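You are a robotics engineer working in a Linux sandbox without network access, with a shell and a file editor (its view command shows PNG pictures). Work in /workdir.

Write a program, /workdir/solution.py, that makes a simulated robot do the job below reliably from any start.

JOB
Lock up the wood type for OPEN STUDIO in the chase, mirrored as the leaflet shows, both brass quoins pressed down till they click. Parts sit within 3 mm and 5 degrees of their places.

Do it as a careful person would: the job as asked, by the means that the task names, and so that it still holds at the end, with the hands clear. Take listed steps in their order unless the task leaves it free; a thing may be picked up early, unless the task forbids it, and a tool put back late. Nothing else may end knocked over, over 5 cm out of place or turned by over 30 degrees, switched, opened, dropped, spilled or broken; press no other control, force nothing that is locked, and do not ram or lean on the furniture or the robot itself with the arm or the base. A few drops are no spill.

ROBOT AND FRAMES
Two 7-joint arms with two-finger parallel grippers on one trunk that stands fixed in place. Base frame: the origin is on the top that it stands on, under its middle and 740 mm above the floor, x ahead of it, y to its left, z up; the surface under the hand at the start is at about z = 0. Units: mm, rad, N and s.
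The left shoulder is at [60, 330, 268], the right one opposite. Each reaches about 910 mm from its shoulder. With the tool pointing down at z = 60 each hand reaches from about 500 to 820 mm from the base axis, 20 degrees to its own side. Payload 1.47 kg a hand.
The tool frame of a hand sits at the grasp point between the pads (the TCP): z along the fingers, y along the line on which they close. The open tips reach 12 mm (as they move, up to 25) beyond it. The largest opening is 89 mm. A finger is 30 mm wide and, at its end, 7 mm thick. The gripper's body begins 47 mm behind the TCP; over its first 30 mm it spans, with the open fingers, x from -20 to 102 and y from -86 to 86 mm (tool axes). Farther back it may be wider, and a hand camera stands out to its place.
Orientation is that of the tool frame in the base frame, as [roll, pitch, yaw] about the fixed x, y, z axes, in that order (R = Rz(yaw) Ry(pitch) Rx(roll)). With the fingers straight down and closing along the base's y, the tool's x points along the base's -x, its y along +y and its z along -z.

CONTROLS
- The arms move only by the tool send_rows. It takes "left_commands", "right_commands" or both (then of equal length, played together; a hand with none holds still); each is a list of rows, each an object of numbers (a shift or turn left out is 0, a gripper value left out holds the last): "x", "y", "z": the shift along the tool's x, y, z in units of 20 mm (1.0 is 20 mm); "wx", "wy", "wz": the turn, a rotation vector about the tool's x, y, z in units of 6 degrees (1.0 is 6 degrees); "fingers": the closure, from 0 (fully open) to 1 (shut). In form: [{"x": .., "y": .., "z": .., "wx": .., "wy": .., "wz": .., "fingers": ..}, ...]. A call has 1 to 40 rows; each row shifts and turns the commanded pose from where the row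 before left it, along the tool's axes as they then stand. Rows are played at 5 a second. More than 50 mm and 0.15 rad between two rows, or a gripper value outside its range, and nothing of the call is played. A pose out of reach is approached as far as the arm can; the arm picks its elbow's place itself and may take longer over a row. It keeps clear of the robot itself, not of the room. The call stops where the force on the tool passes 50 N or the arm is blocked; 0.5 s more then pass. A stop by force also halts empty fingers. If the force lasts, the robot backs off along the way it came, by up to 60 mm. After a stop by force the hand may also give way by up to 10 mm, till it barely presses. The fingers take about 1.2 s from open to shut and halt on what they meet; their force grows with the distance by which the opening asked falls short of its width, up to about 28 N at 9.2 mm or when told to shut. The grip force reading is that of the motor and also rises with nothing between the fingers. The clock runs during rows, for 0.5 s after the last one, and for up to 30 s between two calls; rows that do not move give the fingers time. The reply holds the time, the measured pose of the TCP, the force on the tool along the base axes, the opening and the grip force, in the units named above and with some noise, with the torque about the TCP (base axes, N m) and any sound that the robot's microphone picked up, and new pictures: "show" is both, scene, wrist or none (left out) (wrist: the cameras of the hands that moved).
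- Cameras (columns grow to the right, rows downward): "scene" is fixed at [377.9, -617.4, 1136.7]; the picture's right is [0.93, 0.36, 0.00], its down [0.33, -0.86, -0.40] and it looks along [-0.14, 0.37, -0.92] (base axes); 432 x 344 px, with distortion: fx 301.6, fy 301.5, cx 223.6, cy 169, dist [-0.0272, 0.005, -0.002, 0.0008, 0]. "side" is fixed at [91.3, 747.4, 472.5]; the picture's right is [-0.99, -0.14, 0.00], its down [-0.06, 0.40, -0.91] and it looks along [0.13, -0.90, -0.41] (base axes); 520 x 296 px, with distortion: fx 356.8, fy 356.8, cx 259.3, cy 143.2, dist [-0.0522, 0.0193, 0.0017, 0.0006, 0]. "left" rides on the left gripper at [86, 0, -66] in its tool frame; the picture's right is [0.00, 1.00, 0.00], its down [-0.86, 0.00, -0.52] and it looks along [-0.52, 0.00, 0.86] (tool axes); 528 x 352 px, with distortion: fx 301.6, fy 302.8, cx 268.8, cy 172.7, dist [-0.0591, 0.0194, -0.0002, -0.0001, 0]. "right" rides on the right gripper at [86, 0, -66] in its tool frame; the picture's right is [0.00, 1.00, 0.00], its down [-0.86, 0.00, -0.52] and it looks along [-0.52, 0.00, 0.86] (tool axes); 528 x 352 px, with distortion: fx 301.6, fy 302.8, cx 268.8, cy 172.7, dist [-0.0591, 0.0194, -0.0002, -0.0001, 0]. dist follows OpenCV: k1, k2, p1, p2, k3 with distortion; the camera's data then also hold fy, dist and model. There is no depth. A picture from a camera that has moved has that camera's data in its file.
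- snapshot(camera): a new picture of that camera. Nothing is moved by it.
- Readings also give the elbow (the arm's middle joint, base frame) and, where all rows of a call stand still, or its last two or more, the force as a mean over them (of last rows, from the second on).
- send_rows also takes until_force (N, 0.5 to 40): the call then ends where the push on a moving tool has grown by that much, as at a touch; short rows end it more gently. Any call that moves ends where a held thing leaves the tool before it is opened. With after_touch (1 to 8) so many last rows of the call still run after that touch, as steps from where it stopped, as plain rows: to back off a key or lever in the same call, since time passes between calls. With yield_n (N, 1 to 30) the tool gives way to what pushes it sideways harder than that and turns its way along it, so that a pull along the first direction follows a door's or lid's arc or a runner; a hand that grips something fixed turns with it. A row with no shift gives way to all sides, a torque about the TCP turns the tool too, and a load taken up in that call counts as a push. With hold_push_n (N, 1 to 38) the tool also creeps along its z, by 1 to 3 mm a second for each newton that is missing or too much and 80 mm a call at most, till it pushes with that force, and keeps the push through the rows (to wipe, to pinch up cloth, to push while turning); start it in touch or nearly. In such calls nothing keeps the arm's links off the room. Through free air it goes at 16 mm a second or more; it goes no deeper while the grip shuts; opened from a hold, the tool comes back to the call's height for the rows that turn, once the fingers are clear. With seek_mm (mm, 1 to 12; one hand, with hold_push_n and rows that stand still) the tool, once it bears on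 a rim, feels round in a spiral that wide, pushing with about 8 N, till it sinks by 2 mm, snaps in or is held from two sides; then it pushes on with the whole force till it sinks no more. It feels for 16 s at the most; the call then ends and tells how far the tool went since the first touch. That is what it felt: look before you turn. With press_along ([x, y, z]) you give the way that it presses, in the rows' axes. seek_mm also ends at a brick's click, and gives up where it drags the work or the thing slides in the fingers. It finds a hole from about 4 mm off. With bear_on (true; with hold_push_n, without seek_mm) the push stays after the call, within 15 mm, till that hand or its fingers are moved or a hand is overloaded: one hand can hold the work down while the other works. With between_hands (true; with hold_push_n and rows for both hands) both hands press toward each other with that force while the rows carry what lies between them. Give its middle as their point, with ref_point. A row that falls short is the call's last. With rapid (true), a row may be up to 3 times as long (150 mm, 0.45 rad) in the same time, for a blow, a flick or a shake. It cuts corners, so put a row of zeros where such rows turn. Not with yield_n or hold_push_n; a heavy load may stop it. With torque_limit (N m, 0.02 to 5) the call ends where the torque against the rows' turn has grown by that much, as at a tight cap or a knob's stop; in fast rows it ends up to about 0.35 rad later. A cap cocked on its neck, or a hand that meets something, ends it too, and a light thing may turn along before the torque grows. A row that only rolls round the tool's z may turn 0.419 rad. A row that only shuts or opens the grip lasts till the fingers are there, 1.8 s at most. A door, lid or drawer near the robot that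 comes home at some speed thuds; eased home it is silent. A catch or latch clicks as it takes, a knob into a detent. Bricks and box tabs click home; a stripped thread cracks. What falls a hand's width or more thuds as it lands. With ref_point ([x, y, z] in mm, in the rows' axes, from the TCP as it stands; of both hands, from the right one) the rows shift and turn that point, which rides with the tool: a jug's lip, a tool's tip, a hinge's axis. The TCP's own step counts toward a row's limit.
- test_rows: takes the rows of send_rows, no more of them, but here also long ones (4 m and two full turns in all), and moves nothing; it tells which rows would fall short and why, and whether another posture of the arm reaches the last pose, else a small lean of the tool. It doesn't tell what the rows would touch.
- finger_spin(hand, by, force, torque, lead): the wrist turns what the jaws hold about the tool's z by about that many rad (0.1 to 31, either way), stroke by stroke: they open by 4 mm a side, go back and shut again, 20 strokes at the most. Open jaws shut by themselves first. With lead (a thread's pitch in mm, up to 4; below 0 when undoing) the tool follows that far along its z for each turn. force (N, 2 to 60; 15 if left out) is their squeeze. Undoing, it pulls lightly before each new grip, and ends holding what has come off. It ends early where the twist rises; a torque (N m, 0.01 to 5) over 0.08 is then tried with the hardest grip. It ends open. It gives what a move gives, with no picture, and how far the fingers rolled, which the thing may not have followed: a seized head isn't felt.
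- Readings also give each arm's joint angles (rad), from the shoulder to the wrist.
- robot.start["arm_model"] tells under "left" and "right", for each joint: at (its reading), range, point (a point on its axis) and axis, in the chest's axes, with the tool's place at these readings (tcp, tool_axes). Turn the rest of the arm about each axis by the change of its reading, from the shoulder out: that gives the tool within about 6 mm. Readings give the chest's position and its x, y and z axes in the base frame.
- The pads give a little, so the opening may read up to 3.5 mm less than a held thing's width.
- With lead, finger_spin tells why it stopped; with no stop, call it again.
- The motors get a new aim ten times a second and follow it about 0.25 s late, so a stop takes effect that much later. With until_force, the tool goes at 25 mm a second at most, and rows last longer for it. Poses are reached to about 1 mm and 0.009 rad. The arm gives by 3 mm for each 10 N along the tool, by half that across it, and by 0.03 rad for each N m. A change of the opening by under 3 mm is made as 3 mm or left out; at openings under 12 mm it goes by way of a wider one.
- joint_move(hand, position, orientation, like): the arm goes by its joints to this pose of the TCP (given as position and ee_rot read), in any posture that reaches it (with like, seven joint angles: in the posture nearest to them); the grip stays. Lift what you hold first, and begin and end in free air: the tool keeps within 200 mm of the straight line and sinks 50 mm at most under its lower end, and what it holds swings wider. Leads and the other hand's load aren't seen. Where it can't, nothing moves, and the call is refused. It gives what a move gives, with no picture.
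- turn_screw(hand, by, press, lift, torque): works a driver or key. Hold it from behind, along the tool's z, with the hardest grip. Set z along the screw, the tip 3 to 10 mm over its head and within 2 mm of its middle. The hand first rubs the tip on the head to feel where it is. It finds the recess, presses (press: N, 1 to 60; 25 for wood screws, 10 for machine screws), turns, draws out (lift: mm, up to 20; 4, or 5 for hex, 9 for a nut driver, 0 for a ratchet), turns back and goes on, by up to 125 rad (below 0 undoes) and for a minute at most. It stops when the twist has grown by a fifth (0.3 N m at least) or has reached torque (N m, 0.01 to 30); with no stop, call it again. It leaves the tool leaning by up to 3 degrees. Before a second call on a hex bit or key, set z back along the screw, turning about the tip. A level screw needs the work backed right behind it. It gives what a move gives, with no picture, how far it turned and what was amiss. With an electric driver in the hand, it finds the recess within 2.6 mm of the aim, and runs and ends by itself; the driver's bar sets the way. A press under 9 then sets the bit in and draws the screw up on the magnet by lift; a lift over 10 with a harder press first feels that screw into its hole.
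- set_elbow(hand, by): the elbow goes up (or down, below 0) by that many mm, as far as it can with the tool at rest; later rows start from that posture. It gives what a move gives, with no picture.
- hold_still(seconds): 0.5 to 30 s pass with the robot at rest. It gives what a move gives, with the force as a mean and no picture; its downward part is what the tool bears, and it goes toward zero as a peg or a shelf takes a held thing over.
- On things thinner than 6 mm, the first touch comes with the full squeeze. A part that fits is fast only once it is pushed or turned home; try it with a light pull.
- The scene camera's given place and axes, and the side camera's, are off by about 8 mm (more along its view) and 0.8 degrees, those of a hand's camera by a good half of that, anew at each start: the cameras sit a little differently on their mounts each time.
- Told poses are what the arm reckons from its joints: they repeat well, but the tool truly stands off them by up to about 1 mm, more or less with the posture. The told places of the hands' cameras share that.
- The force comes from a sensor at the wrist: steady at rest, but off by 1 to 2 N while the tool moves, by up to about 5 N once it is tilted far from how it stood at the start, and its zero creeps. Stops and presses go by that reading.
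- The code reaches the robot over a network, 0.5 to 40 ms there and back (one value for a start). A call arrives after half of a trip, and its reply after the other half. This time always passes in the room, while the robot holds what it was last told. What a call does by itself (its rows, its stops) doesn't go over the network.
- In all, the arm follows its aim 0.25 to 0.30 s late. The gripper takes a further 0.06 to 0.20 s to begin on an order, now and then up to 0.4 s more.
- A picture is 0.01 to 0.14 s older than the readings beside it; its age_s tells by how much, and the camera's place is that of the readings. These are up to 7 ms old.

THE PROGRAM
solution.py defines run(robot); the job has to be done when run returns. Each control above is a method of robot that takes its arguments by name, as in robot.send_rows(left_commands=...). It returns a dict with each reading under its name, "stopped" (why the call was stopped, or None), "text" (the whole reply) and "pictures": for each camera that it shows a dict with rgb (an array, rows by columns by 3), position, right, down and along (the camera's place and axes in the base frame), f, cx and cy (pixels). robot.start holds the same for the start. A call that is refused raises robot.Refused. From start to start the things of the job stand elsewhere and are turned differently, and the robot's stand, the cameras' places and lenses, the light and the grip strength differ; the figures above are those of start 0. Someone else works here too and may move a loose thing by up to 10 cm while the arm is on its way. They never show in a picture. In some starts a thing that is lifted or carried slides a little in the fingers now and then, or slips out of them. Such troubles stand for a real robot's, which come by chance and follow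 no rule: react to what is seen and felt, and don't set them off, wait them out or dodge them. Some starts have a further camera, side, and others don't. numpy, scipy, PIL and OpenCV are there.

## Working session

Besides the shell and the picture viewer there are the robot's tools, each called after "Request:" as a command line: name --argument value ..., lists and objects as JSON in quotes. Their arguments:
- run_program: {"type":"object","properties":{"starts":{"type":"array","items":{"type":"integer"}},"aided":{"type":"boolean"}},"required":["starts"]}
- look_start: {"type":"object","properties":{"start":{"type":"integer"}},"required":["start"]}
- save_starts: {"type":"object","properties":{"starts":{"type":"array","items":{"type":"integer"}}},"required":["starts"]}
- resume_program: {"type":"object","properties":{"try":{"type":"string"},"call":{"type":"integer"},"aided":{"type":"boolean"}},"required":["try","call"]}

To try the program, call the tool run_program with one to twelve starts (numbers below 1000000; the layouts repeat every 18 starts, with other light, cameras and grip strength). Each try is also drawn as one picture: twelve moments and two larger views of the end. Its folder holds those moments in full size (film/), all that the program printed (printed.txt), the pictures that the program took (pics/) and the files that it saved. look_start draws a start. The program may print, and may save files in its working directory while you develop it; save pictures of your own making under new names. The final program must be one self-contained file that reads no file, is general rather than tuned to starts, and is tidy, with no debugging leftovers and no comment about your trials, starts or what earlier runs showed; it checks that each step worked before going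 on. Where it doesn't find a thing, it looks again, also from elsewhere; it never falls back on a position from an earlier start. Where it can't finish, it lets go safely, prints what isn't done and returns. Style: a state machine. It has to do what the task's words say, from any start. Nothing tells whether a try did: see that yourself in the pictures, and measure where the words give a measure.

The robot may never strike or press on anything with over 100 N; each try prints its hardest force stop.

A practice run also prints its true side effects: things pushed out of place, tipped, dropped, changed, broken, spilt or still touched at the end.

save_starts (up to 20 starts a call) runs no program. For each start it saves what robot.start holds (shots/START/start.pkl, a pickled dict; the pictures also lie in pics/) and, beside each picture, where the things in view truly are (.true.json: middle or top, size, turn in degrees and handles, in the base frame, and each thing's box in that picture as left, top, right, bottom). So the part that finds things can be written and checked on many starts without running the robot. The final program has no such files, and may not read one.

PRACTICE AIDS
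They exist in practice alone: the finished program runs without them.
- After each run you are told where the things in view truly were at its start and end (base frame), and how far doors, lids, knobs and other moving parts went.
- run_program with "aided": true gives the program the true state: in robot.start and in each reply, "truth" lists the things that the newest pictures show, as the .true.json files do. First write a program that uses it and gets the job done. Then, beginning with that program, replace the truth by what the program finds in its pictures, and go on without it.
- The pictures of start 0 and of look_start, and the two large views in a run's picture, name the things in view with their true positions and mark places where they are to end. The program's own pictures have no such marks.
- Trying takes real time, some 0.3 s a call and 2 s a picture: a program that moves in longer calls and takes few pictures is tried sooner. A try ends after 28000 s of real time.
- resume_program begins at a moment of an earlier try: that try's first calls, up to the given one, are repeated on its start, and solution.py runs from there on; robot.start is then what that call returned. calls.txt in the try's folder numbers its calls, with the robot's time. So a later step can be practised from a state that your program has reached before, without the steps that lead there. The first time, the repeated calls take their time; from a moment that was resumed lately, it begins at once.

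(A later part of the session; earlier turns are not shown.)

```bash
cd /workdir && cat src/a_geometry.py src/b_models.py src/e_arm.py
```

```text
"""Lock up the wood type for OPEN STUDIO in the chase, as the leaflet shows it.

Lengths are in mm and angles in degrees unless a name says otherwise. A pose is a 4 x 4 matrix.
"""
import copy
import itertools
from dataclasses import dataclass
from enum import Enum
from functools import lru_cache

import cv2
import numpy as np
from scipy.optimize import least_squares
from scipy.spatial.transform import Rotation

# ------------------------------------------------------------------------------------ geometry

X, Y, Z = np.eye(3)


def unit(v):
    return v / np.maximum(np.linalg.norm(v, axis=-1, keepdims=True), 1e-9)


def wrap(angle):
    return (angle + 180.0) % 360.0 - 180.0


def frame(rotation=np.eye(3), position=(0, 0, 0)):
    pose = np.eye(4)
    pose[:3, :3], pose[:3, 3] = rotation, position
    return pose


def shift(x=0.0, y=0.0, z=0.0):
    return frame(position=(x, y, z))


def turn(axis, angle):
    return frame(cv2.Rodrigues(np.radians(angle) * np.asarray(axis, float))[0])


def twist(step):
    """The pose of a shift and a rotation vector (rad)."""
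    return frame(cv2.Rodrigues(np.array(step[3:], float))[0], step[:3])


def inverse(pose):
    return frame(pose[:3, :3].T, -pose[:3, :3].T @ pose[:3, 3])


def apply(pose, points):
    """The points as a pose, or each of several poses, places them."""
    points = np.asarray(points, float)
    if pose.ndim == 3:
        return points @ pose[:, :3, :3].transpose(0, 2, 1) + pose[:, None, :3, 3]
    return points @ pose[:3, :3].T + pose[:3, 3]


def moved(pose, offset):
    return frame(pose[:3, :3], pose[:3, 3] + offset)


def rotation_between(a, b):
    """The rotation vector (rad, in the axes of pose a) that turns a into b."""
    return Rotation.from_matrix(a[:3, :3].T @ b[:3, :3]).as_rotvec()


def angle_between(a, b):
    return np.degrees(np.arccos(np.clip((np.sum(a[:3, :3] * b[:3, :3]) - 1) / 2, -1, 1)))


def distance(a, b):
    return np.linalg.norm(a[:3, 3] - b[:3, 3])


def blend(a, b, share):
    return moved(a @ twist(np.r_[0, 0, 0, share * rotation_between(a, b)]), share * (b[:3, 3] - a[:3, 3]))


def heading(vector):
    return np.degrees(np.arctan2(vector[..., 1], vector[..., 0]))


def direction(angle):
    return np.array([np.cos(np.radians(angle)), np.sin(np.radians(angle)), 0.0])


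@dataclass
class Box:
    pose: np.ndarray
    half: np.ndarray

    @staticmethod
    def between(low, high, pose=np.eye(4)):
        low, high = np.array(low, float), np.array(high, float)
        return Box(pose @ shift(*(low + high) / 2), np.abs(high - low) / 2)

    def placed(self, pose):
        return Box(pose @ self.pose, self.half)

    def corners(self):
        return apply(self.pose, np.array(list(itertools.product((-1, 1), repeat=3))) * self.half)

    def bounds(self):
        extent = np.abs(self.pose[:3, :3]) @ self.half
        return self.pose[:3, 3] - extent, self.pose[:3, 3] + extent

    def surface(self, spacing):
        ticks = [np.linspace(-h, h, int(np.ceil(2 * h / spacing)) + 1) for h in self.half]
        grid = np.stack(np.meshgrid(*ticks), -1).reshape(-1, 3)
        return apply(self.pose, grid[(np.abs(grid) > self.half - 1e-6).any(1)])

    def gap(self, points):
        """The signed distance of each point from the box."""
        over = np.abs((points - self.pose[:3, 3]) @ self.pose[:3, :3]) - self.half
        return np.linalg.norm(np.maximum(over, 0), axis=-1) + np.minimum(over.max(-1), 0)

    def hides(self, points, eye):
        """Whether the box stands between the eye and each point."""
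        start = (points - self.pose[:3, 3]) @ self.pose[:3, :3]
        way = (eye - points) @ self.pose[:3, :3] + 1e-9
        a, b = (-self.half - start) / way, (self.half - start) / way
        return np.maximum(np.minimum(a, b).max(-1), 0.003) < np.minimum(np.maximum(a, b).min(-1), 1)



class Column(Box):
    """An upright cylinder that stands on the table."""

    def __init__(self, foot, radius, height):
        super().__init__(shift(foot[0], foot[1], height / 2), np.array([radius, radius, height / 2]))

    def gap(self, points):
        local = points - self.pose[:3, 3]
        return np.maximum(np.linalg.norm(local[..., :2], axis=-1) - self.half[0], np.abs(local[..., 2]) - self.half[2])


def clearance(points, obstacles, enough=25.0):
    """The least gap between the points and the obstacles, up to `enough`."""
    points = points.reshape(-1, 3)
    low, high, least = points.min(0), points.max(0), enough
    for obstacle in obstacles:
        start, end = obstacle.bounds()
        if (start - least < high).all() and (end + least > low).all():
            near = points[((points > start - abs(least)) & (points < end + abs(least))).all(1)]
            least = min(least, obstacle.gap(near).min(initial=enough))
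    return least

# ------------------------------------------------------------------------------------ what things look like

WARM, COLD, RED, DARK, LIGHT, BROWN = range(6)
# For each kind of edge: two mixes of log colours, at least one of which is greater inside it than outside.
POLARITY = np.array([[(1, 0, -1)] * 2, [(-1, 0, 1)] * 2, [(1, -1, 0)] * 2, [(0, -1, 0)] * 2, [(0, 1, 0)] * 2,
                     [(1, -1, 0), (0, -0.3, 0)]])


@dataclass
class Edges:
    """Points along edges, with the normals of the two faces that meet there."""
    point: np.ndarray
    tangent: np.ndarray
    first: np.ndarray
    second: np.ndarray
    style: np.ndarray
    crease: np.ndarray

    @staticmethod
    def join(pieces):
        return Edges(*(np.concatenate(column) for column in zip(*(vars(e).values() for e in pieces))))

    @staticmethod
    def line(a, b, first, second, style, spacing, crease=False):
        a, b = np.array(a, float), np.array(b, float)
        count = max(1, int(round(np.linalg.norm(b - a) / spacing)))
        point = a + (b - a) * ((np.arange(count) + 0.5) / count)[:, None]
        return Edges(point, *(np.tile(v, (count, 1)) for v in (unit(b - a), first, second)),
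                     np.full(count, style), np.full(count, crease))

    @staticmethod
    def prism(ring, low, high, style, spacing):
        """The level edges of an upright prism; its matter lies to the left of the ring's way round."""
        ring = np.c_[ring, np.zeros(len(ring))]
        pieces = []
        for a, b in zip(ring, np.roll(ring, -1, 0)):
            side = np.cross(unit(b - a), Z)
            pieces.append(Edges.line(a + high * Z, b + high * Z, Z, side, style, spacing))
            pieces.append(Edges.line(a + low * Z, b + low * Z, side, -Z, style, spacing))
        return Edges.join(pieces)

    @staticmethod
    def solid(faces, style, spacing):
        """The edges of a solid whose faces run counterclockwise, seen from outside."""
        sides = {(tuple(a), tuple(b)): unit(np.cross(face[1] - face[0], face[2] - face[1]))
                 for face in faces for a, b in zip(face, np.roll(face, -1, 0))}
        return Edges.join([Edges.line(a, b, normal, sides[b, a], style, spacing, True)
                           for (a, b), normal in sides.items() if a < b])

    def placed(self, pose):
        rotation = pose[:3, :3].T
        return Edges(apply(pose, self.point), self.tangent @ rotation, self.first @ rotation,
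                     self.second @ rotation, self.style, self.crease)

    def only(self, keep):
        return Edges(*(column[keep] for column in vars(self).values()))


def rectangle(x0, y0, x1, y1):
    return np.array([(x0, y0), (x1, y0), (x1, y1), (x0, y1)], float)


def rounded(*corners):
    """A ring through corners given as (x, y) or (x, y, radius)."""
    points, ring = np.array([corner[:2] for corner in corners], float), []
    for corner, before, at, after in zip(corners, np.roll(points, 1, 0), points, np.roll(points, -1, 0)):
        radius = corner[2] if len(corner) > 2 else 0
        for t in np.linspace(0, np.pi / 2, 2 + int(radius / 2)) if radius else [0]:
            point = at + radius * (unit(before - at) * (1 - np.sin(t)) + unit(after - at) * (1 - np.cos(t)))
            if not ring or min(np.linalg.norm(point - ring[k]) for k in (0, -1)) > 0.8:
                ring.append(point)
    return np.array(ring)


def with_half_turn(*corners):
    """The ring made of these corners and their half turn about the middle."""
    return rounded(*corners, *((-c[0], -c[1], *c[2:]) for c in corners))


# The raised, mirrored faces of the type, with y toward the top of the letter.
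GLYPHS = {
    'star': [np.array([(4.6 if k % 2 else 9.8) * direction(90 + 30 * k)[:2] for k in range(12)])],
    'O': [with_half_turn((13.1, -22.4, 13), (13.1, 22.4, 13)), with_half_turn((6.3, 16, 6.2), (6.3, -16, 6.2))],
    'P': [rounded((4.8, -22.4), (11.7, -22.4), (11.7, 22.4), (-11.7, 22.4, 13), (-11.7, -6.2, 13), (4.8, -6.2)),
          rounded((4.8, 0.2), (-4.9, 0.2, 6), (-4.9, 16, 6), (4.8, 16))],
    'E': [rounded((-10.5, -22.4), (10.5, -22.4), (10.5, 22.4), (-10.5, 22.4), (-10.5, 16), (3.8, 16), (3.8, 3.1),
                  (-7.2, 3.1), (-7.2, -3.1), (3.8, -3.1), (3.8, -16), (-10.5, -16))],
    'N': [with_half_turn((-14.1, -22.4), (-6.5, -22.4), (7.3, 7.3), (7.3, -22.4), (14.1, -22.4))],
    'S': [with_half_turn((-11.9, -22.4, 11.8), (11.9, -22.4, 11.8), (11.9, -8), (5.5, -8), (5.5, -16, 5.4),
                         (-5.5, -16, 5.4), (-5.5, -3.9, 5.5), (11.9, -2.3, 11.5))],
    'T': [rounded((-3.4, -22.4), (3.4, -22.4), (3.4, 16), (11.2, 16), (11.2, 22.4), (-11.2, 22.4), (-11.2, 16),
                  (-3.4, 16))],
    'U': [rounded((-13.6, -22.4, 13.5), (13.6, -22.4, 13.5), (13.6, 22.4), (6.8, 22.4), (6.8, -16, 6.7),
                  (-6.8, -16, 6.7), (-6.8, 22.4), (-13.6, 22.4))],
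    'D': [rounded((-12.6, -22.4, 13), (12.6, -22.4), (12.6, 22.4), (-12.6, 22.4, 13)),
          rounded((5.8, -16), (-5.8, -16, 7), (-5.8, 16, 7), (5.8, 16))],
    'I': [rectangle(-3.4, -22.4, 3.4, 22.4)],
}
RELIEF = 3.0


class Kind:
    """A sort of part. Its frame lies in its middle: x across it, y along it, z up as it stands in the chase."""

    def __init__(self, name, stuff, size, reversible=True, taper=None):
        self.name, self.stuff, self.size = name, stuff, np.array(size, float)
        self.glyph = GLYPHS.get(name, [])
        x, y, z = self.size / 2
        self.box = Box(np.eye(4), self.size / 2)
        top = z - RELIEF if self.glyph else z
        self.body = Box.between((-x, -y, -z), (x, y, top))
        aside, ahead, rise = taper or (0, 0, 0)
        levels = [(x - aside, y - ahead, -z)] + [(x, y, rise - z)] * bool(taper) + [(x, y, top)]
        rings = np.array([np.c_[rectangle(-a, -b, a, b), np.full(4, height)] for a, b, height in levels])
        self.corners = rings.reshape(-1, 3)
        self.faces = [rings[0, ::-1], rings[-1]] + [np.array([low[k - 1], low[k], high[k], high[k - 1]])
                                                    for low, high in zip(rings, rings[1:]) for k in range(4)]
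        self.core = Box(self.body.pose, self.body.half - 2).surface(6)
        style = BROWN if stuff == 'dark' else WARM
        self.edges = Edges.join([Edges.solid(self.faces, style, 2.5 + y / 40)] +
                                [Edges.prism(ring, top, z, RED if name == 'star' else COLD, 2.5)
                                 for ring in self.glyph])
        self.face = np.zeros((4 * int(size[1]), 4 * int(size[0])), np.uint8)
        cv2.fillPoly(self.face, [np.int32((ring + (x, y)) * 4) for ring in self.glyph], 1)
        rolls = [0] if self.glyph or taper else [0, 180] if x != z else [0, 90, 180, 270]
        self.alike = [turn(Z, yaw) @ turn(Y, roll) for yaw in ([0, 180] if reversible else [0]) for roll in rolls]
        self.rests = []
        for rest in [turn(Y, roll) for roll in (0, 90, -90, 180)] + [turn(X, a) for a in (90, -90) if y < 30]:
            if not any((rest @ same)[2] @ known[2] > 0.5 for known in self.rests for same in self.alike):
                self.rests.append(rest)

    def extent(self, pose):
        """The part's size along the axes in which the pose is given."""
        return np.abs(pose[:3, :3]) @ self.size

    def nearest_alike(self, pose, other):
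        """Of the poses that look like this one, the nearest to the other."""
        return min((pose @ same for same in self.alike), key=lambda option: angle_between(option, other))

    def upright(self, pose):
        return max((pose @ same)[2, 2] for same in self.alike) > 0.8

    def unhidden(self, pose, eye):
        """Which edge points the part itself leaves in sight."""
        points, eye = self.edges.point, apply(inverse(pose), eye)
        if not self.glyph:
            return np.ones(len(points), bool)
        seen = ~Box(self.body.pose, self.body.half - 0.2).hides(points, eye)
        top = self.size[2] / 2
        if eye[2] > top + 10:
            crossing = points + (eye - points) * ((top - points[:, 2]) / (eye[2] - points[:, 2]))[:, None]
            column, row = np.int32(4 * (crossing + self.size / 2)[:, :2]).T
            within = (column >= 0) & (column < self.face.shape[1]) & (row >= 0) & (row < self.face.shape[0])
            within &= (points[:, 2] < top - 1) & (self.edges.style == WARM)
            seen[within] &= self.face[row[within], column[within]] == 0
        return seen


BLOCK_LENGTH, BLOCK_HEIGHT = 50.0, 23.0
BLOCKS = {name: Kind(name, 'wood', (width, BLOCK_LENGTH, BLOCK_HEIGHT), reversible=name not in 'PETUD')
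          for name, width in dict(star=21.6, O=30, P=27, E=25, N=32, S=28, T=26, U=31, D=29, I=13).items()}
REGLET = Kind('reglet', 'wood', (12, 158, 18))
LONG_BAR = Kind('long bar', 'dark', (18, 158, 18))
SHORT_BAR = Kind('short bar', 'dark', (18, 112, 18))
LONG_QUOIN = Kind('long quoin', 'brass', (15.4, 56, 22), taper=(1.8, 2.2, 7))
SHORT_QUOIN = Kind('short quoin', 'brass', (15.4, 40, 22), taper=(1.8, 2.2, 7))
KINDS = [*BLOCKS.values(), REGLET, LONG_BAR, SHORT_BAR, LONG_QUOIN, SHORT_QUOIN]

# The chase's frame: x to the right and y toward the red head bar, as the leaflet draws it,
# with the origin on the stone, in the inner corner where the type is packed.
WIDTH, DEPTH, WALL, WALL_HEIGHT = 192.5, 147.0, 16.0, 14.0
STONE_HEIGHT, RIM = 20.0, (22.0, 26.0)
LUG = 5.0
LUGS = [Box.between((x - 2.5, -DEPTH, 0), (x + 2.5, LUG - DEPTH, WALL_HEIGHT)) for x in (-48, -110)]
LUGS += [Box.between((-WIDTH, y - 2.5, 0), (LUG - WIDTH, y + 2.5, WALL_HEIGHT)) for y in (-33, -79)]
WALLS = [Box.between((-WIDTH - WALL, 0, 0), (WALL, WALL, WALL_HEIGHT)),
         Box.between((-WIDTH - WALL, -DEPTH - WALL, 0), (WALL, -DEPTH, WALL_HEIGHT)),
         Box.between((0, -DEPTH, 0), (WALL, 0, WALL_HEIGHT)),
         Box.between((-WIDTH - WALL, -DEPTH, 0), (-WIDTH, 0, WALL_HEIGHT))]
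STONE = Box.between((-WIDTH - WALL - RIM[0], -DEPTH - WALL - RIM[1], -STONE_HEIGHT), (WALL + RIM[0], WALL + RIM[1], 0))
CHASE_MIDDLE = np.array([-WIDTH / 2, -DEPTH / 2, 0])


def chase_edges():
    pieces = [Edges.prism(rectangle(-WIDTH - WALL, -DEPTH - WALL, WALL, WALL), 0, WALL_HEIGHT, DARK, 6),
              Edges.prism(rectangle(-WIDTH, -DEPTH, 0, 0)[::-1], 0, WALL_HEIGHT, DARK, 6)]
    for x in (-WIDTH, 0):
        outward = np.sign(x + 1) * 1e-3 * X - Z
        pieces.append(Edges.line((x, 2, WALL_HEIGHT), (x, WALL - 2, WALL_HEIGHT), Z, outward, RED, 3))
    circle = np.array([4.2 * direction(a)[:2] for a in range(0, 360, 45)])
    for centre in rectangle(-WIDTH - WALL / 2, -DEPTH - WALL / 2, WALL / 2, WALL / 2):
        pieces.append(Edges.prism(circle + centre, WALL_HEIGHT, WALL_HEIGHT + 0.4, LIGHT, 6))
    edges = Edges.join(pieces)
    return edges.only(np.min([lug.gap(edges.point) for lug in LUGS], 0) > 4)


CHASE_EDGES = chase_edges()

# The leaflet's frame: on the table at the middle of its foot, x pointing away from its reader.
SHEET_WIDTH, SHEET_LENGTH = 420.0, 297.0
SHEET_PLANE = shift(z=5) @ turn(Y, -59.7)
LEAFLET = [Box.between((0, -SHEET_WIDTH / 2, -6), (SHEET_LENGTH, SHEET_WIDTH / 2, 0), SHEET_PLANE),
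           Box.between((0, -SHEET_WIDTH / 2, 0), (193, SHEET_WIDTH / 2, 4)),
           Box.between((0, -130, -160), (SHEET_LENGTH, 130, 0), SHEET_PLANE)]
SHEET_EDGES = Edges.prism(rectangle(0, -SHEET_WIDTH / 2, SHEET_LENGTH, SHEET_WIDTH / 2), -0.5, 0, LIGHT, 10)
SHEET_EDGES = SHEET_EDGES.placed(SHEET_PLANE)

# ------------------------------------------------------------------------------------ the arms

OPEN = 88.8
FINGER_HALF_WIDTH, PLATE, RIB = 15.0, 6.7, 13.3
DOWN = turn(Y, 180)
CAMERA = shift(86.5, 0, -66.5) @ turn(Z, 90) @ turn(X, -31.13)
ROW_SHIFT, ROW_TURN, ROWS_PER_CALL = 45.0, 0.14, 40
UPPER_ARM, FOREARM = np.array([52.5, 293.0]), np.array([-77.5, 342.6])
WRIST_BACK, WRIST_ASIDE, ARM_RADIUS = 247.0, 76.0, 55.0


class Trouble(Exception):
    """A step did not go as planned."""


def tip_reach(opening):
    """How far the fingertips stand beyond the TCP."""
    return np.sqrt(55 ** 2 - (opening / 2 - 9) ** 2) - 30.04


def finger_boxes(opening):
    tip, boxes = tip_reach(opening), []
    for side in (1, -1):
        inner = side * opening / 2
        boxes += [Box.between((-FINGER_HALF_WIDTH, inner, tip - 42), (FINGER_HALF_WIDTH, inner + side * PLATE, tip)),
                  Box.between((-9, inner, tip - 44), (9, inner + side * RIB, tip - 8))]
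    return boxes


def palm_boxes(opening):
    links = [Box.between((-18, side * opening / 2, -90), (18, side * (opening / 2 + 42), tip_reach(opening) - 44))
             for side in (1, -1)]
    return links + [Box.between((-20, -55, -77), (20, 55, -47)), Box.between((-38, -55, -160), (38, 55, -77)),
                    Box.between((20, -25, -95), (102, 25, -47))]


@lru_cache(maxsize=None)
def hand_points(opening, fine):
    return np.concatenate([box.surface(4 if fine else 15) for box in finger_boxes(opening)] +
                          [box.surface(12 if fine else 30) for box in palm_boxes(opening)])


def pointing(yaw, lean=0.0):
    """The tool pointing down; at yaw 0 its camera is toward the robot, and a lean above 0 raises the camera."""
    return turn(Z, yaw) @ DOWN @ turn(Y, lean)


def solve_arm(shoulder, poses):
    """The elbow-up posture for each tool pose.

    Returns the joint angles (as of a right arm), points along the arm, and the margin to what it can't do.
    """
    poses = np.reshape(poses, (-1, 4, 4))
    along, closing = poses[:, :3, 2], poses[:, :3, 1]
    hub = poses[:, :3, 3] - WRIST_BACK * along - shoulder
    upper, fore = np.linalg.norm(UPPER_ARM), np.linalg.norm(FOREARM)
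    aside = unit(hub * (1, 1, 0))
    for _ in range(14):
        wrist = hub - WRIST_ASIDE * aside
        out, span = unit(wrist * (1, 1, 0)), np.linalg.norm(wrist, axis=1)
        radius = (wrist * out).sum(1)
        slope = np.arctan2(radius, wrist[:, 2])
        rise = slope - np.arccos(np.clip((upper ** 2 + span ** 2 - fore ** 2) / (2 * upper * span), -1, 1))
        fall = slope + np.arccos(np.clip((fore ** 2 + span ** 2 - upper ** 2) / (2 * fore * span), -1, 1))
        pitch = fall - np.arctan2(*FOREARM)
        axis = np.sin(pitch)[:, None] * out + np.cos(pitch)[:, None] * Z
        hinge = unit(np.cross(axis, along))
        unsettled = np.linalg.norm(np.cross(hinge, -along) - aside, axis=1)
        aside = unit(0.4 * aside + np.cross(hinge, -along))
    across, second = np.cross(Z, out), rise - np.arctan2(*UPPER_ARM)
    joints = np.degrees(np.stack([
        np.arctan2(out[:, 1], out[:, 0]), second, 0 * second, pitch - second,
        np.arctan2(-(hinge * np.cross(across, axis)).sum(1), (hinge * across).sum(1)),
        np.arccos(np.clip((axis * along).sum(1), -1, 1)),
        np.arctan2(-(closing * aside).sum(1), -(closing * hinge).sum(1))], 1))
    margin = np.min([(632 - span) / 3, (radius - 100) / 2, 150 - np.abs(joints[:, 0]), 177 - joints[:, 3],
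                     110 - np.abs(joints[:, 4]), joints[:, 5] - 22, 160 - joints[:, 5], 165 - np.abs(joints[:, 6]),
                     60 - 2000 * unsettled], 0)
    elbow = upper * (np.sin(rise)[:, None] * out + np.cos(rise)[:, None] * Z)
    points = [hub + 70 * along, hub, wrist] + [wrist + share * (elbow - wrist) for share in (0.2, 0.4, 0.6, 0.8, 1)]
    return joints, shoulder + np.stack(points, 1), margin


def yaw_and_lean(pose):
    """Splits a tool's orientation into a yaw and the rotation vector of its lean, which turns with that yaw."""
    upright = Rotation.from_matrix((pose @ DOWN)[:3, :3])
    yaw = 2 * np.degrees(np.arctan2(*upright.as_quat()[2:]))
    return yaw, (Rotation.from_euler('z', -yaw, degrees=True) * upright).as_rotvec()


def line(start, goal, step):
    """Poses along the straight way, no more than `step` apart."""
    count = int(np.ceil(max(distance(start, goal) / step, np.radians(angle_between(start, goal)) / ROW_TURN, 1e-3)))
    return [blend(start, goal, (k + 1) / count) for k in range(count)]


def rows_along(start, path):
    rows = []
    for before, pose in zip([start, *path], path):
        step = np.r_[(inverse(before) @ pose)[:3, 3] / 20, np.degrees(rotation_between(before, pose)) / 6]
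        rows.append(dict(zip(('x', 'y', 'z', 'wx', 'wy', 'wz'), map(float, step))))
    return rows


class Hand:
    """One arm with its gripper and camera."""

    def __init__(self, robot, name):
        self.robot, self.name = robot, name
        self.side = 1 if name == 'left' else -1
        self.shoulder = np.add(robot.start['chest position'], robot.start['arm_model'][name]['point'][1])
        self.mount = CAMERA
        self.offset = np.zeros(3)   # from the told TCP to the true one, as the chase shows it
        self.load = None            # the part held, with its pose in the tool's frame
        self.parked = False
        self.read(robot.start)
        self.aim = self.told

    def read(self, reply):
        self.reply = reply
        self.told = frame(Rotation.from_euler('xyz', reply[f'{self.name}_ee_rot']).as_matrix(),
                          reply[f'{self.name}_position'])
        self.width = float(np.clip(reply[f'{self.name}_width'], 0, OPEN))
        self.joints = np.degrees(reply[f'{self.name}_joint angles']) * np.resize([-self.side, 1], 7)

    @property
    def pose(self):
        return moved(self.told, self.offset)

    @property
    def target(self):
        """The commanded pose, from which the next row starts."""
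        return moved(self.aim, self.offset)

    def margin(self, poses):
        return solve_arm(self.shoulder, poses)[2]

    def wind(self, poses):
        """How far the last joint stands turned at each pose."""
        return solve_arm(self.shoulder, poses)[0][:, 6]

    def sweep(self, start, vias, goal, wind=None):
        """Poses, a row apart, from start to goal by way of some points, with the wrist turning within its range."""
        stops = np.array([start[:3, 3], *vias, goal[:3, 3]])
        lengths = np.r_[0, np.cumsum(np.linalg.norm(np.diff(stops, axis=0), axis=1) + 1e-3)]
        share = np.linspace(0, 1, 901)
        points = np.stack([np.interp(share * lengths[-1], lengths, column) for column in stops.T], 1)
        bearing = np.unwrap(heading(points - self.shoulder), period=360)
        winds = self.wind([start, goal])
        ends = []
        for pose, at, wound in zip((start, goal), bearing[[0, -1]], (winds[0] if wind is None else wind, winds[1])):
            yaw, lean = yaw_and_lean(pose)
            ends.append(np.r_[180 - wound + wrap(yaw - at - 180 + wound), lean])
        mixed = ends[0] + share[:, None] * (ends[1] - ends[0])
        turns = Rotation.from_euler('z', (bearing + mixed[:, 0])[:, None], degrees=True) * Rotation.from_rotvec(mixed[:, 1:])
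        effort = np.r_[0, np.cumsum(np.maximum((turns[:-1].inv() * turns[1:]).magnitude() / ROW_TURN,
                                               np.linalg.norm(np.diff(points, axis=0), axis=1) / ROW_SHIFT) + 1e-9)]
        count = int(np.ceil(effort[-1] * 1.06))
        chosen = np.abs(effort - effort[-1] * np.arange(1, count + 1)[:, None] / count).argmin(1)
        return [frame(rotation, point) @ DOWN for rotation, point in zip(turns[chosen].as_matrix(), points[chosen])]

    def would_reach(self, path):
        """Asks the robot whether it can follow the path."""
        every = int(np.ceil(len(path) / ROWS_PER_CALL))
        rows = rows_along(self.target, path[::-1][::every][::-1])
        return 'fall short' not in self.robot.test_rows(**{f'{self.name}_commands': rows})['text']

    def follow(self, path, opening=None, **options):
        """Plays a path, one pose a row, and tells whether it got to the end."""
        self.parked = False
        path = [pose for before, after in zip([self.target, *path], path) for pose in line(before, after, ROW_SHIFT)]
        for first in range(0, len(path), ROWS_PER_CALL):
            piece = path[first:first + ROWS_PER_CALL]
            rows = rows_along(self.target, piece)
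            if opening is not None:
                rows[0]['fingers'] = float(np.clip(1 - opening / OPEN, 0, 1))
            if first + ROWS_PER_CALL < len(path):
                settings = {name: value for name, value in options.items() if name != 'show'}
            else:
                settings = options
            self.read(self.robot.send_rows(**{f'{self.name}_commands': rows}, **settings))
            planned = moved(piece[-1], -self.offset)
            if self.reply['stopped'] or any('out of reach' in name for name in self.reply):
                self.aim = self.told
                return False
            if distance(planned, self.told) > 12 or angle_between(planned, self.told) > 4:
                self.aim = planned
                return False
            self.aim = blend(planned, self.told, min(1.0, 0.25 + distance(planned, self.aim) / 200))
        return True

    def move(self, goal, step=ROW_SHIFT, **options):
        if not self.follow(line(self.target, goal, step), **options):
            raise Trouble(f'the {self.name} hand stopped on its way: {self.reply["stopped"] or "out of reach"}')

    def feel(self, goal, way, force, beyond=0.0, slow=0.0, step=0.5):
        """Goes that way to the goal and `beyond` it till it meets something, creeping over the last stretch.

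        Returns how far short of the goal it ended. An early stop may be noise, so it has to come twice.
        """
        end, short, path = moved(goal, beyond * way), np.inf, []
        while True:
            start = path[-1] if path else self.target
            brake = blend(start, end, max(0.0, 1 - slow / max(distance(start, end), 1e-3)))
            self.follow(path + line(start, brake, 5) + line(brake, end, step), until_force=force)
            before, short = short, (goal - self.pose)[:3, 3] @ way
            if short < 1.5 or before - short < 1.2 or 'as was asked' not in (self.reply['stopped'] or ''):
                return short
            path = line(self.target, moved(self.target, min(4.0, short + beyond) * way), 0.6)

    def grip(self, opening):
        self.follow([self.target], opening)

    def picture(self):
        """A new picture from the hand's camera, with the fingers marked as in the way."""
        if self.name not in (self.reply.get('pictures') or {}) or self.reply is self.robot.start:
            self.follow([self.target], show='wrist')
        view = self.view_of(self.reply['pictures'][self.name])
        self.reply = dict(self.reply, pictures={})
        return view

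    def view_of(self, picture):
        opening = self.width + (2 if self.load else 0)
        boxes = finger_boxes(opening) + palm_boxes(opening)[:2]
        return View(picture, self.pose @ self.mount, [box.placed(self.pose) for box in boxes])

    def lift_elbow(self):
        """Raises the elbow, with the tool at rest, if it has sunk to one side."""
        sunk = solve_arm(self.shoulder, self.told)[1][0, -1, 2] - self.reply[f'{self.name}_elbow'][2]
        if sunk > 25:
            self.read(self.robot.set_elbow(hand=self.name, by=float(sunk)))
            self.aim = self.told

    def straighten(self):
        """Brings the elbow back over the arm if it has swung aside or the wrist has flipped."""
        if max(abs(self.joints[2]), abs(self.joints[4])) > 25:
            like = np.radians(solve_arm(self.shoulder, self.told)[0][0] * np.resize([-self.side, 1], 7))
            try:
                self.read(self.robot.joint_move(
                    hand=self.name, position=self.told[:3, 3].tolist(), like=like.tolist(),
                    orientation=Rotation.from_matrix(self.told[:3, :3]).as_euler('xyz').tolist()))
                self.aim = self.told
            except self.robot.Refused:
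                print(f'the {self.name} arm keeps its posture')
```

```bash
cd /workdir && sed -n 180,232p src/h_job.py; sed -n 255,390p src/g_plans.py
```

```text
                if slot.is_quoin and not self.inspected:
                    return State.INSPECT
                if not found:
                    return State.SEARCH
                self.part = min(found, key=lambda part: distance(part.pose, self.hand.pose))
                slot.tries, self.looks, self.visited = slot.tries + 1, 0, []
                return State.APPROACH if slot.tries <= TRIES_PER_PART else State.GIVE_UP
            if slot.is_quoin and not slot.locked and slot.pushes < PRESSES:
                return State.PRESS
            if not slot.is_quoin and self.way_home(slot) is not None:
                return State.PUSH_HOME
        return State.FINISH if self.inspected else State.INSPECT

    def search(self):
        """Takes one more look for a part: at others that may be it, at what was not made out, at unseen table."""
        bench, kind = self.bench, self.slot.kind
        self.looks += 1
        if self.looks > SEARCH_LOOKS:
            return State.GIVE_UP

        def nearest_new(points):
            points = [point for point in points if all(np.linalg.norm(point - old) > 30 for old in self.visited)]
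            return min(points, key=lambda point: np.linalg.norm(point - self.hand.pose[:3, 3]), default=None)

        alike = [part for part in bench.loose if part.kind.stuff == kind.stuff]
        survey = self.planner.survey_view()
        point = nearest_new(bench.mishaps + [part.middle for part in bench.loose if bench.surplus(part.kind) > 0])
        if point is None and (self.looks % 3 == 0 or not survey):
            point = nearest_new(bench.leads + [part.middle for part in alike if not part.whole])
        if point is None and not survey:
            point = nearest_new([part.middle for part in bench.loose])
        if point is not None:
            self.visited.append(point)
            bench.mishaps = [other for other in bench.mishaps if other is not point]
            self.look_at(point, next((part for part in bench.loose if part.box.gap(point) < 0), None))
        elif survey:
            hand, pose, cells = survey
            bench.curiosity[cells] *= 0.2
            self.look(hand, pose)
        else:
            bench.seen[:], bench.curiosity[:], self.visited = False, 1, []
            bench.fallen.add(kind)
        return State.CHOOSE

    def approach(self):
        """Hovers over the part and looks whether it still lies as it was last seen."""
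        part = self.part
        grasp = self.grasp = self.planner.grasp(self.slot, part)
        if grasp is None:
            self.look_at(part.middle, part)
            raise Trouble(f'no way to take the {part.kind.name}')
        before, tool = part.pose, part.pose @ grasp.pose
        hand = self.use(grasp.hand)
        """The pose on a free patch of table at which to leave a held part, fit for its next step toward the slot."""
        spots = self.bench.free_spots(load.kind, without)
        radius = np.linalg.norm((spots - hand.shoulder)[:, :2], axis=1)
        way = np.linalg.norm(spots - start[:3, 3], axis=1) / 100 + \
            np.linalg.norm(spots - apply(self.bench.chase, CHASE_MIDDLE), axis=1) / 200 + \
            6 * (1 - ramp(np.linalg.norm(spots, axis=1), 180, 300)) + 3 * (1 - ramp(radius, 250, 330))
        way[(radius < 250) | (radius > 620)] = np.inf
        nearest = [index for index in np.argsort(way)[:80] if np.isfinite(way[index])]
        if not nearest:
            return None
        lies = [shift(z=load.kind.extent(rest)[2] / 2) @ turn(Z, yaw) @ rest for rest in rests for yaw in range(0, 360, 20)]
        options = np.array([moved(lie, spots[index]) for index in nearest for lie in lies])
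        tools = options @ inverse(load.pose)
        joints, _, margin = solve_arm(hand.shoulder, tools)
        margin = np.minimum(margin, hand.margin(shift(z=70) @ tools))
        costs = np.repeat(way[nearest], len(lies)) + 1.5 * strain(margin) + \
            np.abs(joints[:, 6] - hand.wind(start)[0]) / 60 + np.abs(joints[:, 4]) / 30
        width = load.kind.extent(load.pose)[1]

        def judge(pose):
            tool, part = pose @ inverse(load.pose), Part(load.kind, pose)
            if not self.allowed(hand, tool) or self.room(hand, tool, width + 14, without) < 0.3:
                return None
            room = clearance(apply(tool, hand_points(round(width + 14), True)), self.bench.obstacles(without)[1:])
            if room < 8 or slot and not self.best_grasp(self.useful_grasps(slot, part), part,
                                                        lambda grasp: self.judge_grasp(grasp, part)):
                return None
            return (25 - room) / 20

        return cheapest(costs, options, judge, 150)

    def set_down(self, hand, slot):
        """The pose at which to let the held part go: as near its slot as the fingers allow."""
        load, bench = hand.load, self.bench
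        opening, shape = load.kind.extent(load.pose)[1] + RELEASE, load.box.surface(4)
        if slot.kind.stuff == 'dark':
            gaps, lifts, asides = (2.5, 3.5), np.arange(9, 20), (2, 3.5)
        else:
            gaps, lifts, asides = np.arange(12, 24), (0.8, 2.5, 4.5), (4, 2.5, 6, 8) if slot.kind.glyph else (6, 8)
        options = [(same, gap, lift, aside) for same in load.kind.alike
                   for gap, lift, aside in itertools.product(gaps, lifts, asides)
                   if (same @ inverse(load.pose))[2, 2] < -0.9]

        def pose_of(option, slid=0.0):
            same, gap, lift, aside = option
            return moved(bench.place_of(slot) @ same, bench.outward(lift * Z - gap * slot.toward - (aside - slid) * slot.along))

        def judge(option):
            tool = pose_of(option) @ inverse(load.pose)
            beside = clearance(apply(moved(tool, 3 * Z), shape), bench.obstacles())
            if beside < 1.2 or not self.allowed(hand, tool):
                return None
            room = self.room(hand, [tool, moved(tool, 5 * Z), moved(tool, 10 * Z)], opening)
            return None if room < 0.3 else 3 * max(0, 1.8 - room) + 3 * max(0, 1.8 - beside)

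        tools = [pose_of(option) @ inverse(load.pose) for option in options]
        if not tools:
            return None
        costs = self.effort(hand, tools) + [0.1 * gap + 0.5 * lift + 0.3 * abs(aside - asides[0]) for _, gap, lift, aside in options]
        best = cheapest(costs, options, judge, 200)
        return best and pose_of(best)

    def rake(self, part, way, travel):
        """A hand, its opening and its pose behind a part, from which it pushes the part that way.

        It pushes with one open finger, rolled so that the other is raised clear, or else with the back
        of its shut fingers.
        """
        corners, across = part.box.corners() - part.middle, np.cross(way, Z)
        half, back = (corners @ across).max(), (corners @ way).min()
        bottom, top = part.body.bounds()[0][2], part.body.bounds()[1][2]
        limit = half + FINGER_HALF_WIDTH - min(2 * half - 2, 22) if half < 30 else 0
        steady = max(5, -0.8 * back)    # pushed higher than this, it may tip if it has room to
        highest = min(top - bottom - 3.4, steady if travel > -0.8 * back else np.inf)
        options, costs = [], []
        for hand, side, (opening, roll), offset, height in itertools.product(
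                self.hands, (1, -1), ((0.0, 0), (OPEN, 19), (OPEN, 12)),
                set(np.linspace(-1.5, 1.5, 9) * limit),
                bottom + np.arange(3.5, highest)):
            ahead, down = apply(turn(across, roll), [way, -Z])
            tip = part.middle * (1, 1, 0) + (back - RAKE_GAP) * way + offset * across + height * Z
            middle = tip + (opening / 2 if roll else -opening / 2 - PLATE) * ahead
            options.append((hand, opening, tool_at(middle, side * ahead, down, opening + 2)))
            costs.append((height - bottom) / 12 + 2 * (height - bottom > steady) + abs(offset) / 10 + 3 * (roll == 0) +
                         max(0, 5 - (top - height)))
        costs = np.array(costs) + np.concatenate([self.effort(hand, [pose for who, _, pose in options if who is hand])
                                                  for hand in self.hands])

        def judge(option):
            hand, opening, tool = option
            if not self.allowed(hand, tool) or self.room(hand, moved(tool, (RAKE_GAP - 0.8) * way), opening) < 0.3:
                return None
            poses = [moved(tool, step) for step in (10 * Z, 4 * Z, 0 * Z, travel / 2 * way, (travel + 1) * way)]
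            room = self.room(hand, poses, opening, part)
            return None if room < 0.3 else 4 * max(0, 2 - room)

        return cheapest(costs, options, judge, 1200)

    def meeting(self, giver, slot):
        """The reglet's pose in the air at which the other hand can take it by its narrow way, and that hand's grasp."""
        taker, load = self.other(giver), giver.load
        tool_in_part = inverse(load.pose)
        end, up = np.sign(tool_in_part[1, 3]), -np.sign(tool_in_part[0, 2]) * X
        poses, grasps = [], []
        for new_up in Z, -Z:
            grasp = Grasp(taker, *handover_grasp(new_up, -end))
            high = unit(up + new_up)
            lie = frame(np.array([np.cross(Y, high), Y, high]))
            for x, y, z, yaw in itertools.product(range(230, 520, 45), range(-270, 271, 45), (85, 110), range(0, 360, 20)):
                poses.append(shift(x, y, z) @ turn(Z, yaw) @ lie)
                grasps.append(grasp)
        poses = np.array(poses)
        gives, takes = poses @ tool_in_part, poses @ np.array([grasp.pose for grasp in grasps])
        middles = poses[:, :3, 3] * (1, 1, 0)
        beneath = np.min([thing.gap(middles + 10 * Z) for thing in self.bench.obstacles()[1:]], 0)
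        costs = self.effort(giver, gives) + strain(giver.margin(gives)) + 2 * strain(taker.margin(takes)) + \
            poses[:, 2, 3] / 40 + 4 * (1 - ramp(beneath, 0, 80)) + \
            5 * (1 - ramp(STONE.placed(self.bench.chase).gap(middles + 10 * Z), -40, 70))
        costs[giver.side * gives[:, 1, 2] > -0.4] = np.inf

        def judge(index):
            give, take, width = gives[index], takes[index], grasps[index].width
            ready = take @ shift(z=-60)
            if not self.allowed(giver, give) or taker.margin(ready)[0] < 0:
                return None
            room = min(self.room(giver, give, 50, fine=False),
                       self.room(taker, [take, ready], width + 30, None, False, self.body_of(giver, give, 50)))
            return None if room < 8 else (25 - room) / 5

        index = cheapest(costs, range(len(costs)), judge, 300)
        return None if index is None else (poses[index], grasps[index])
```

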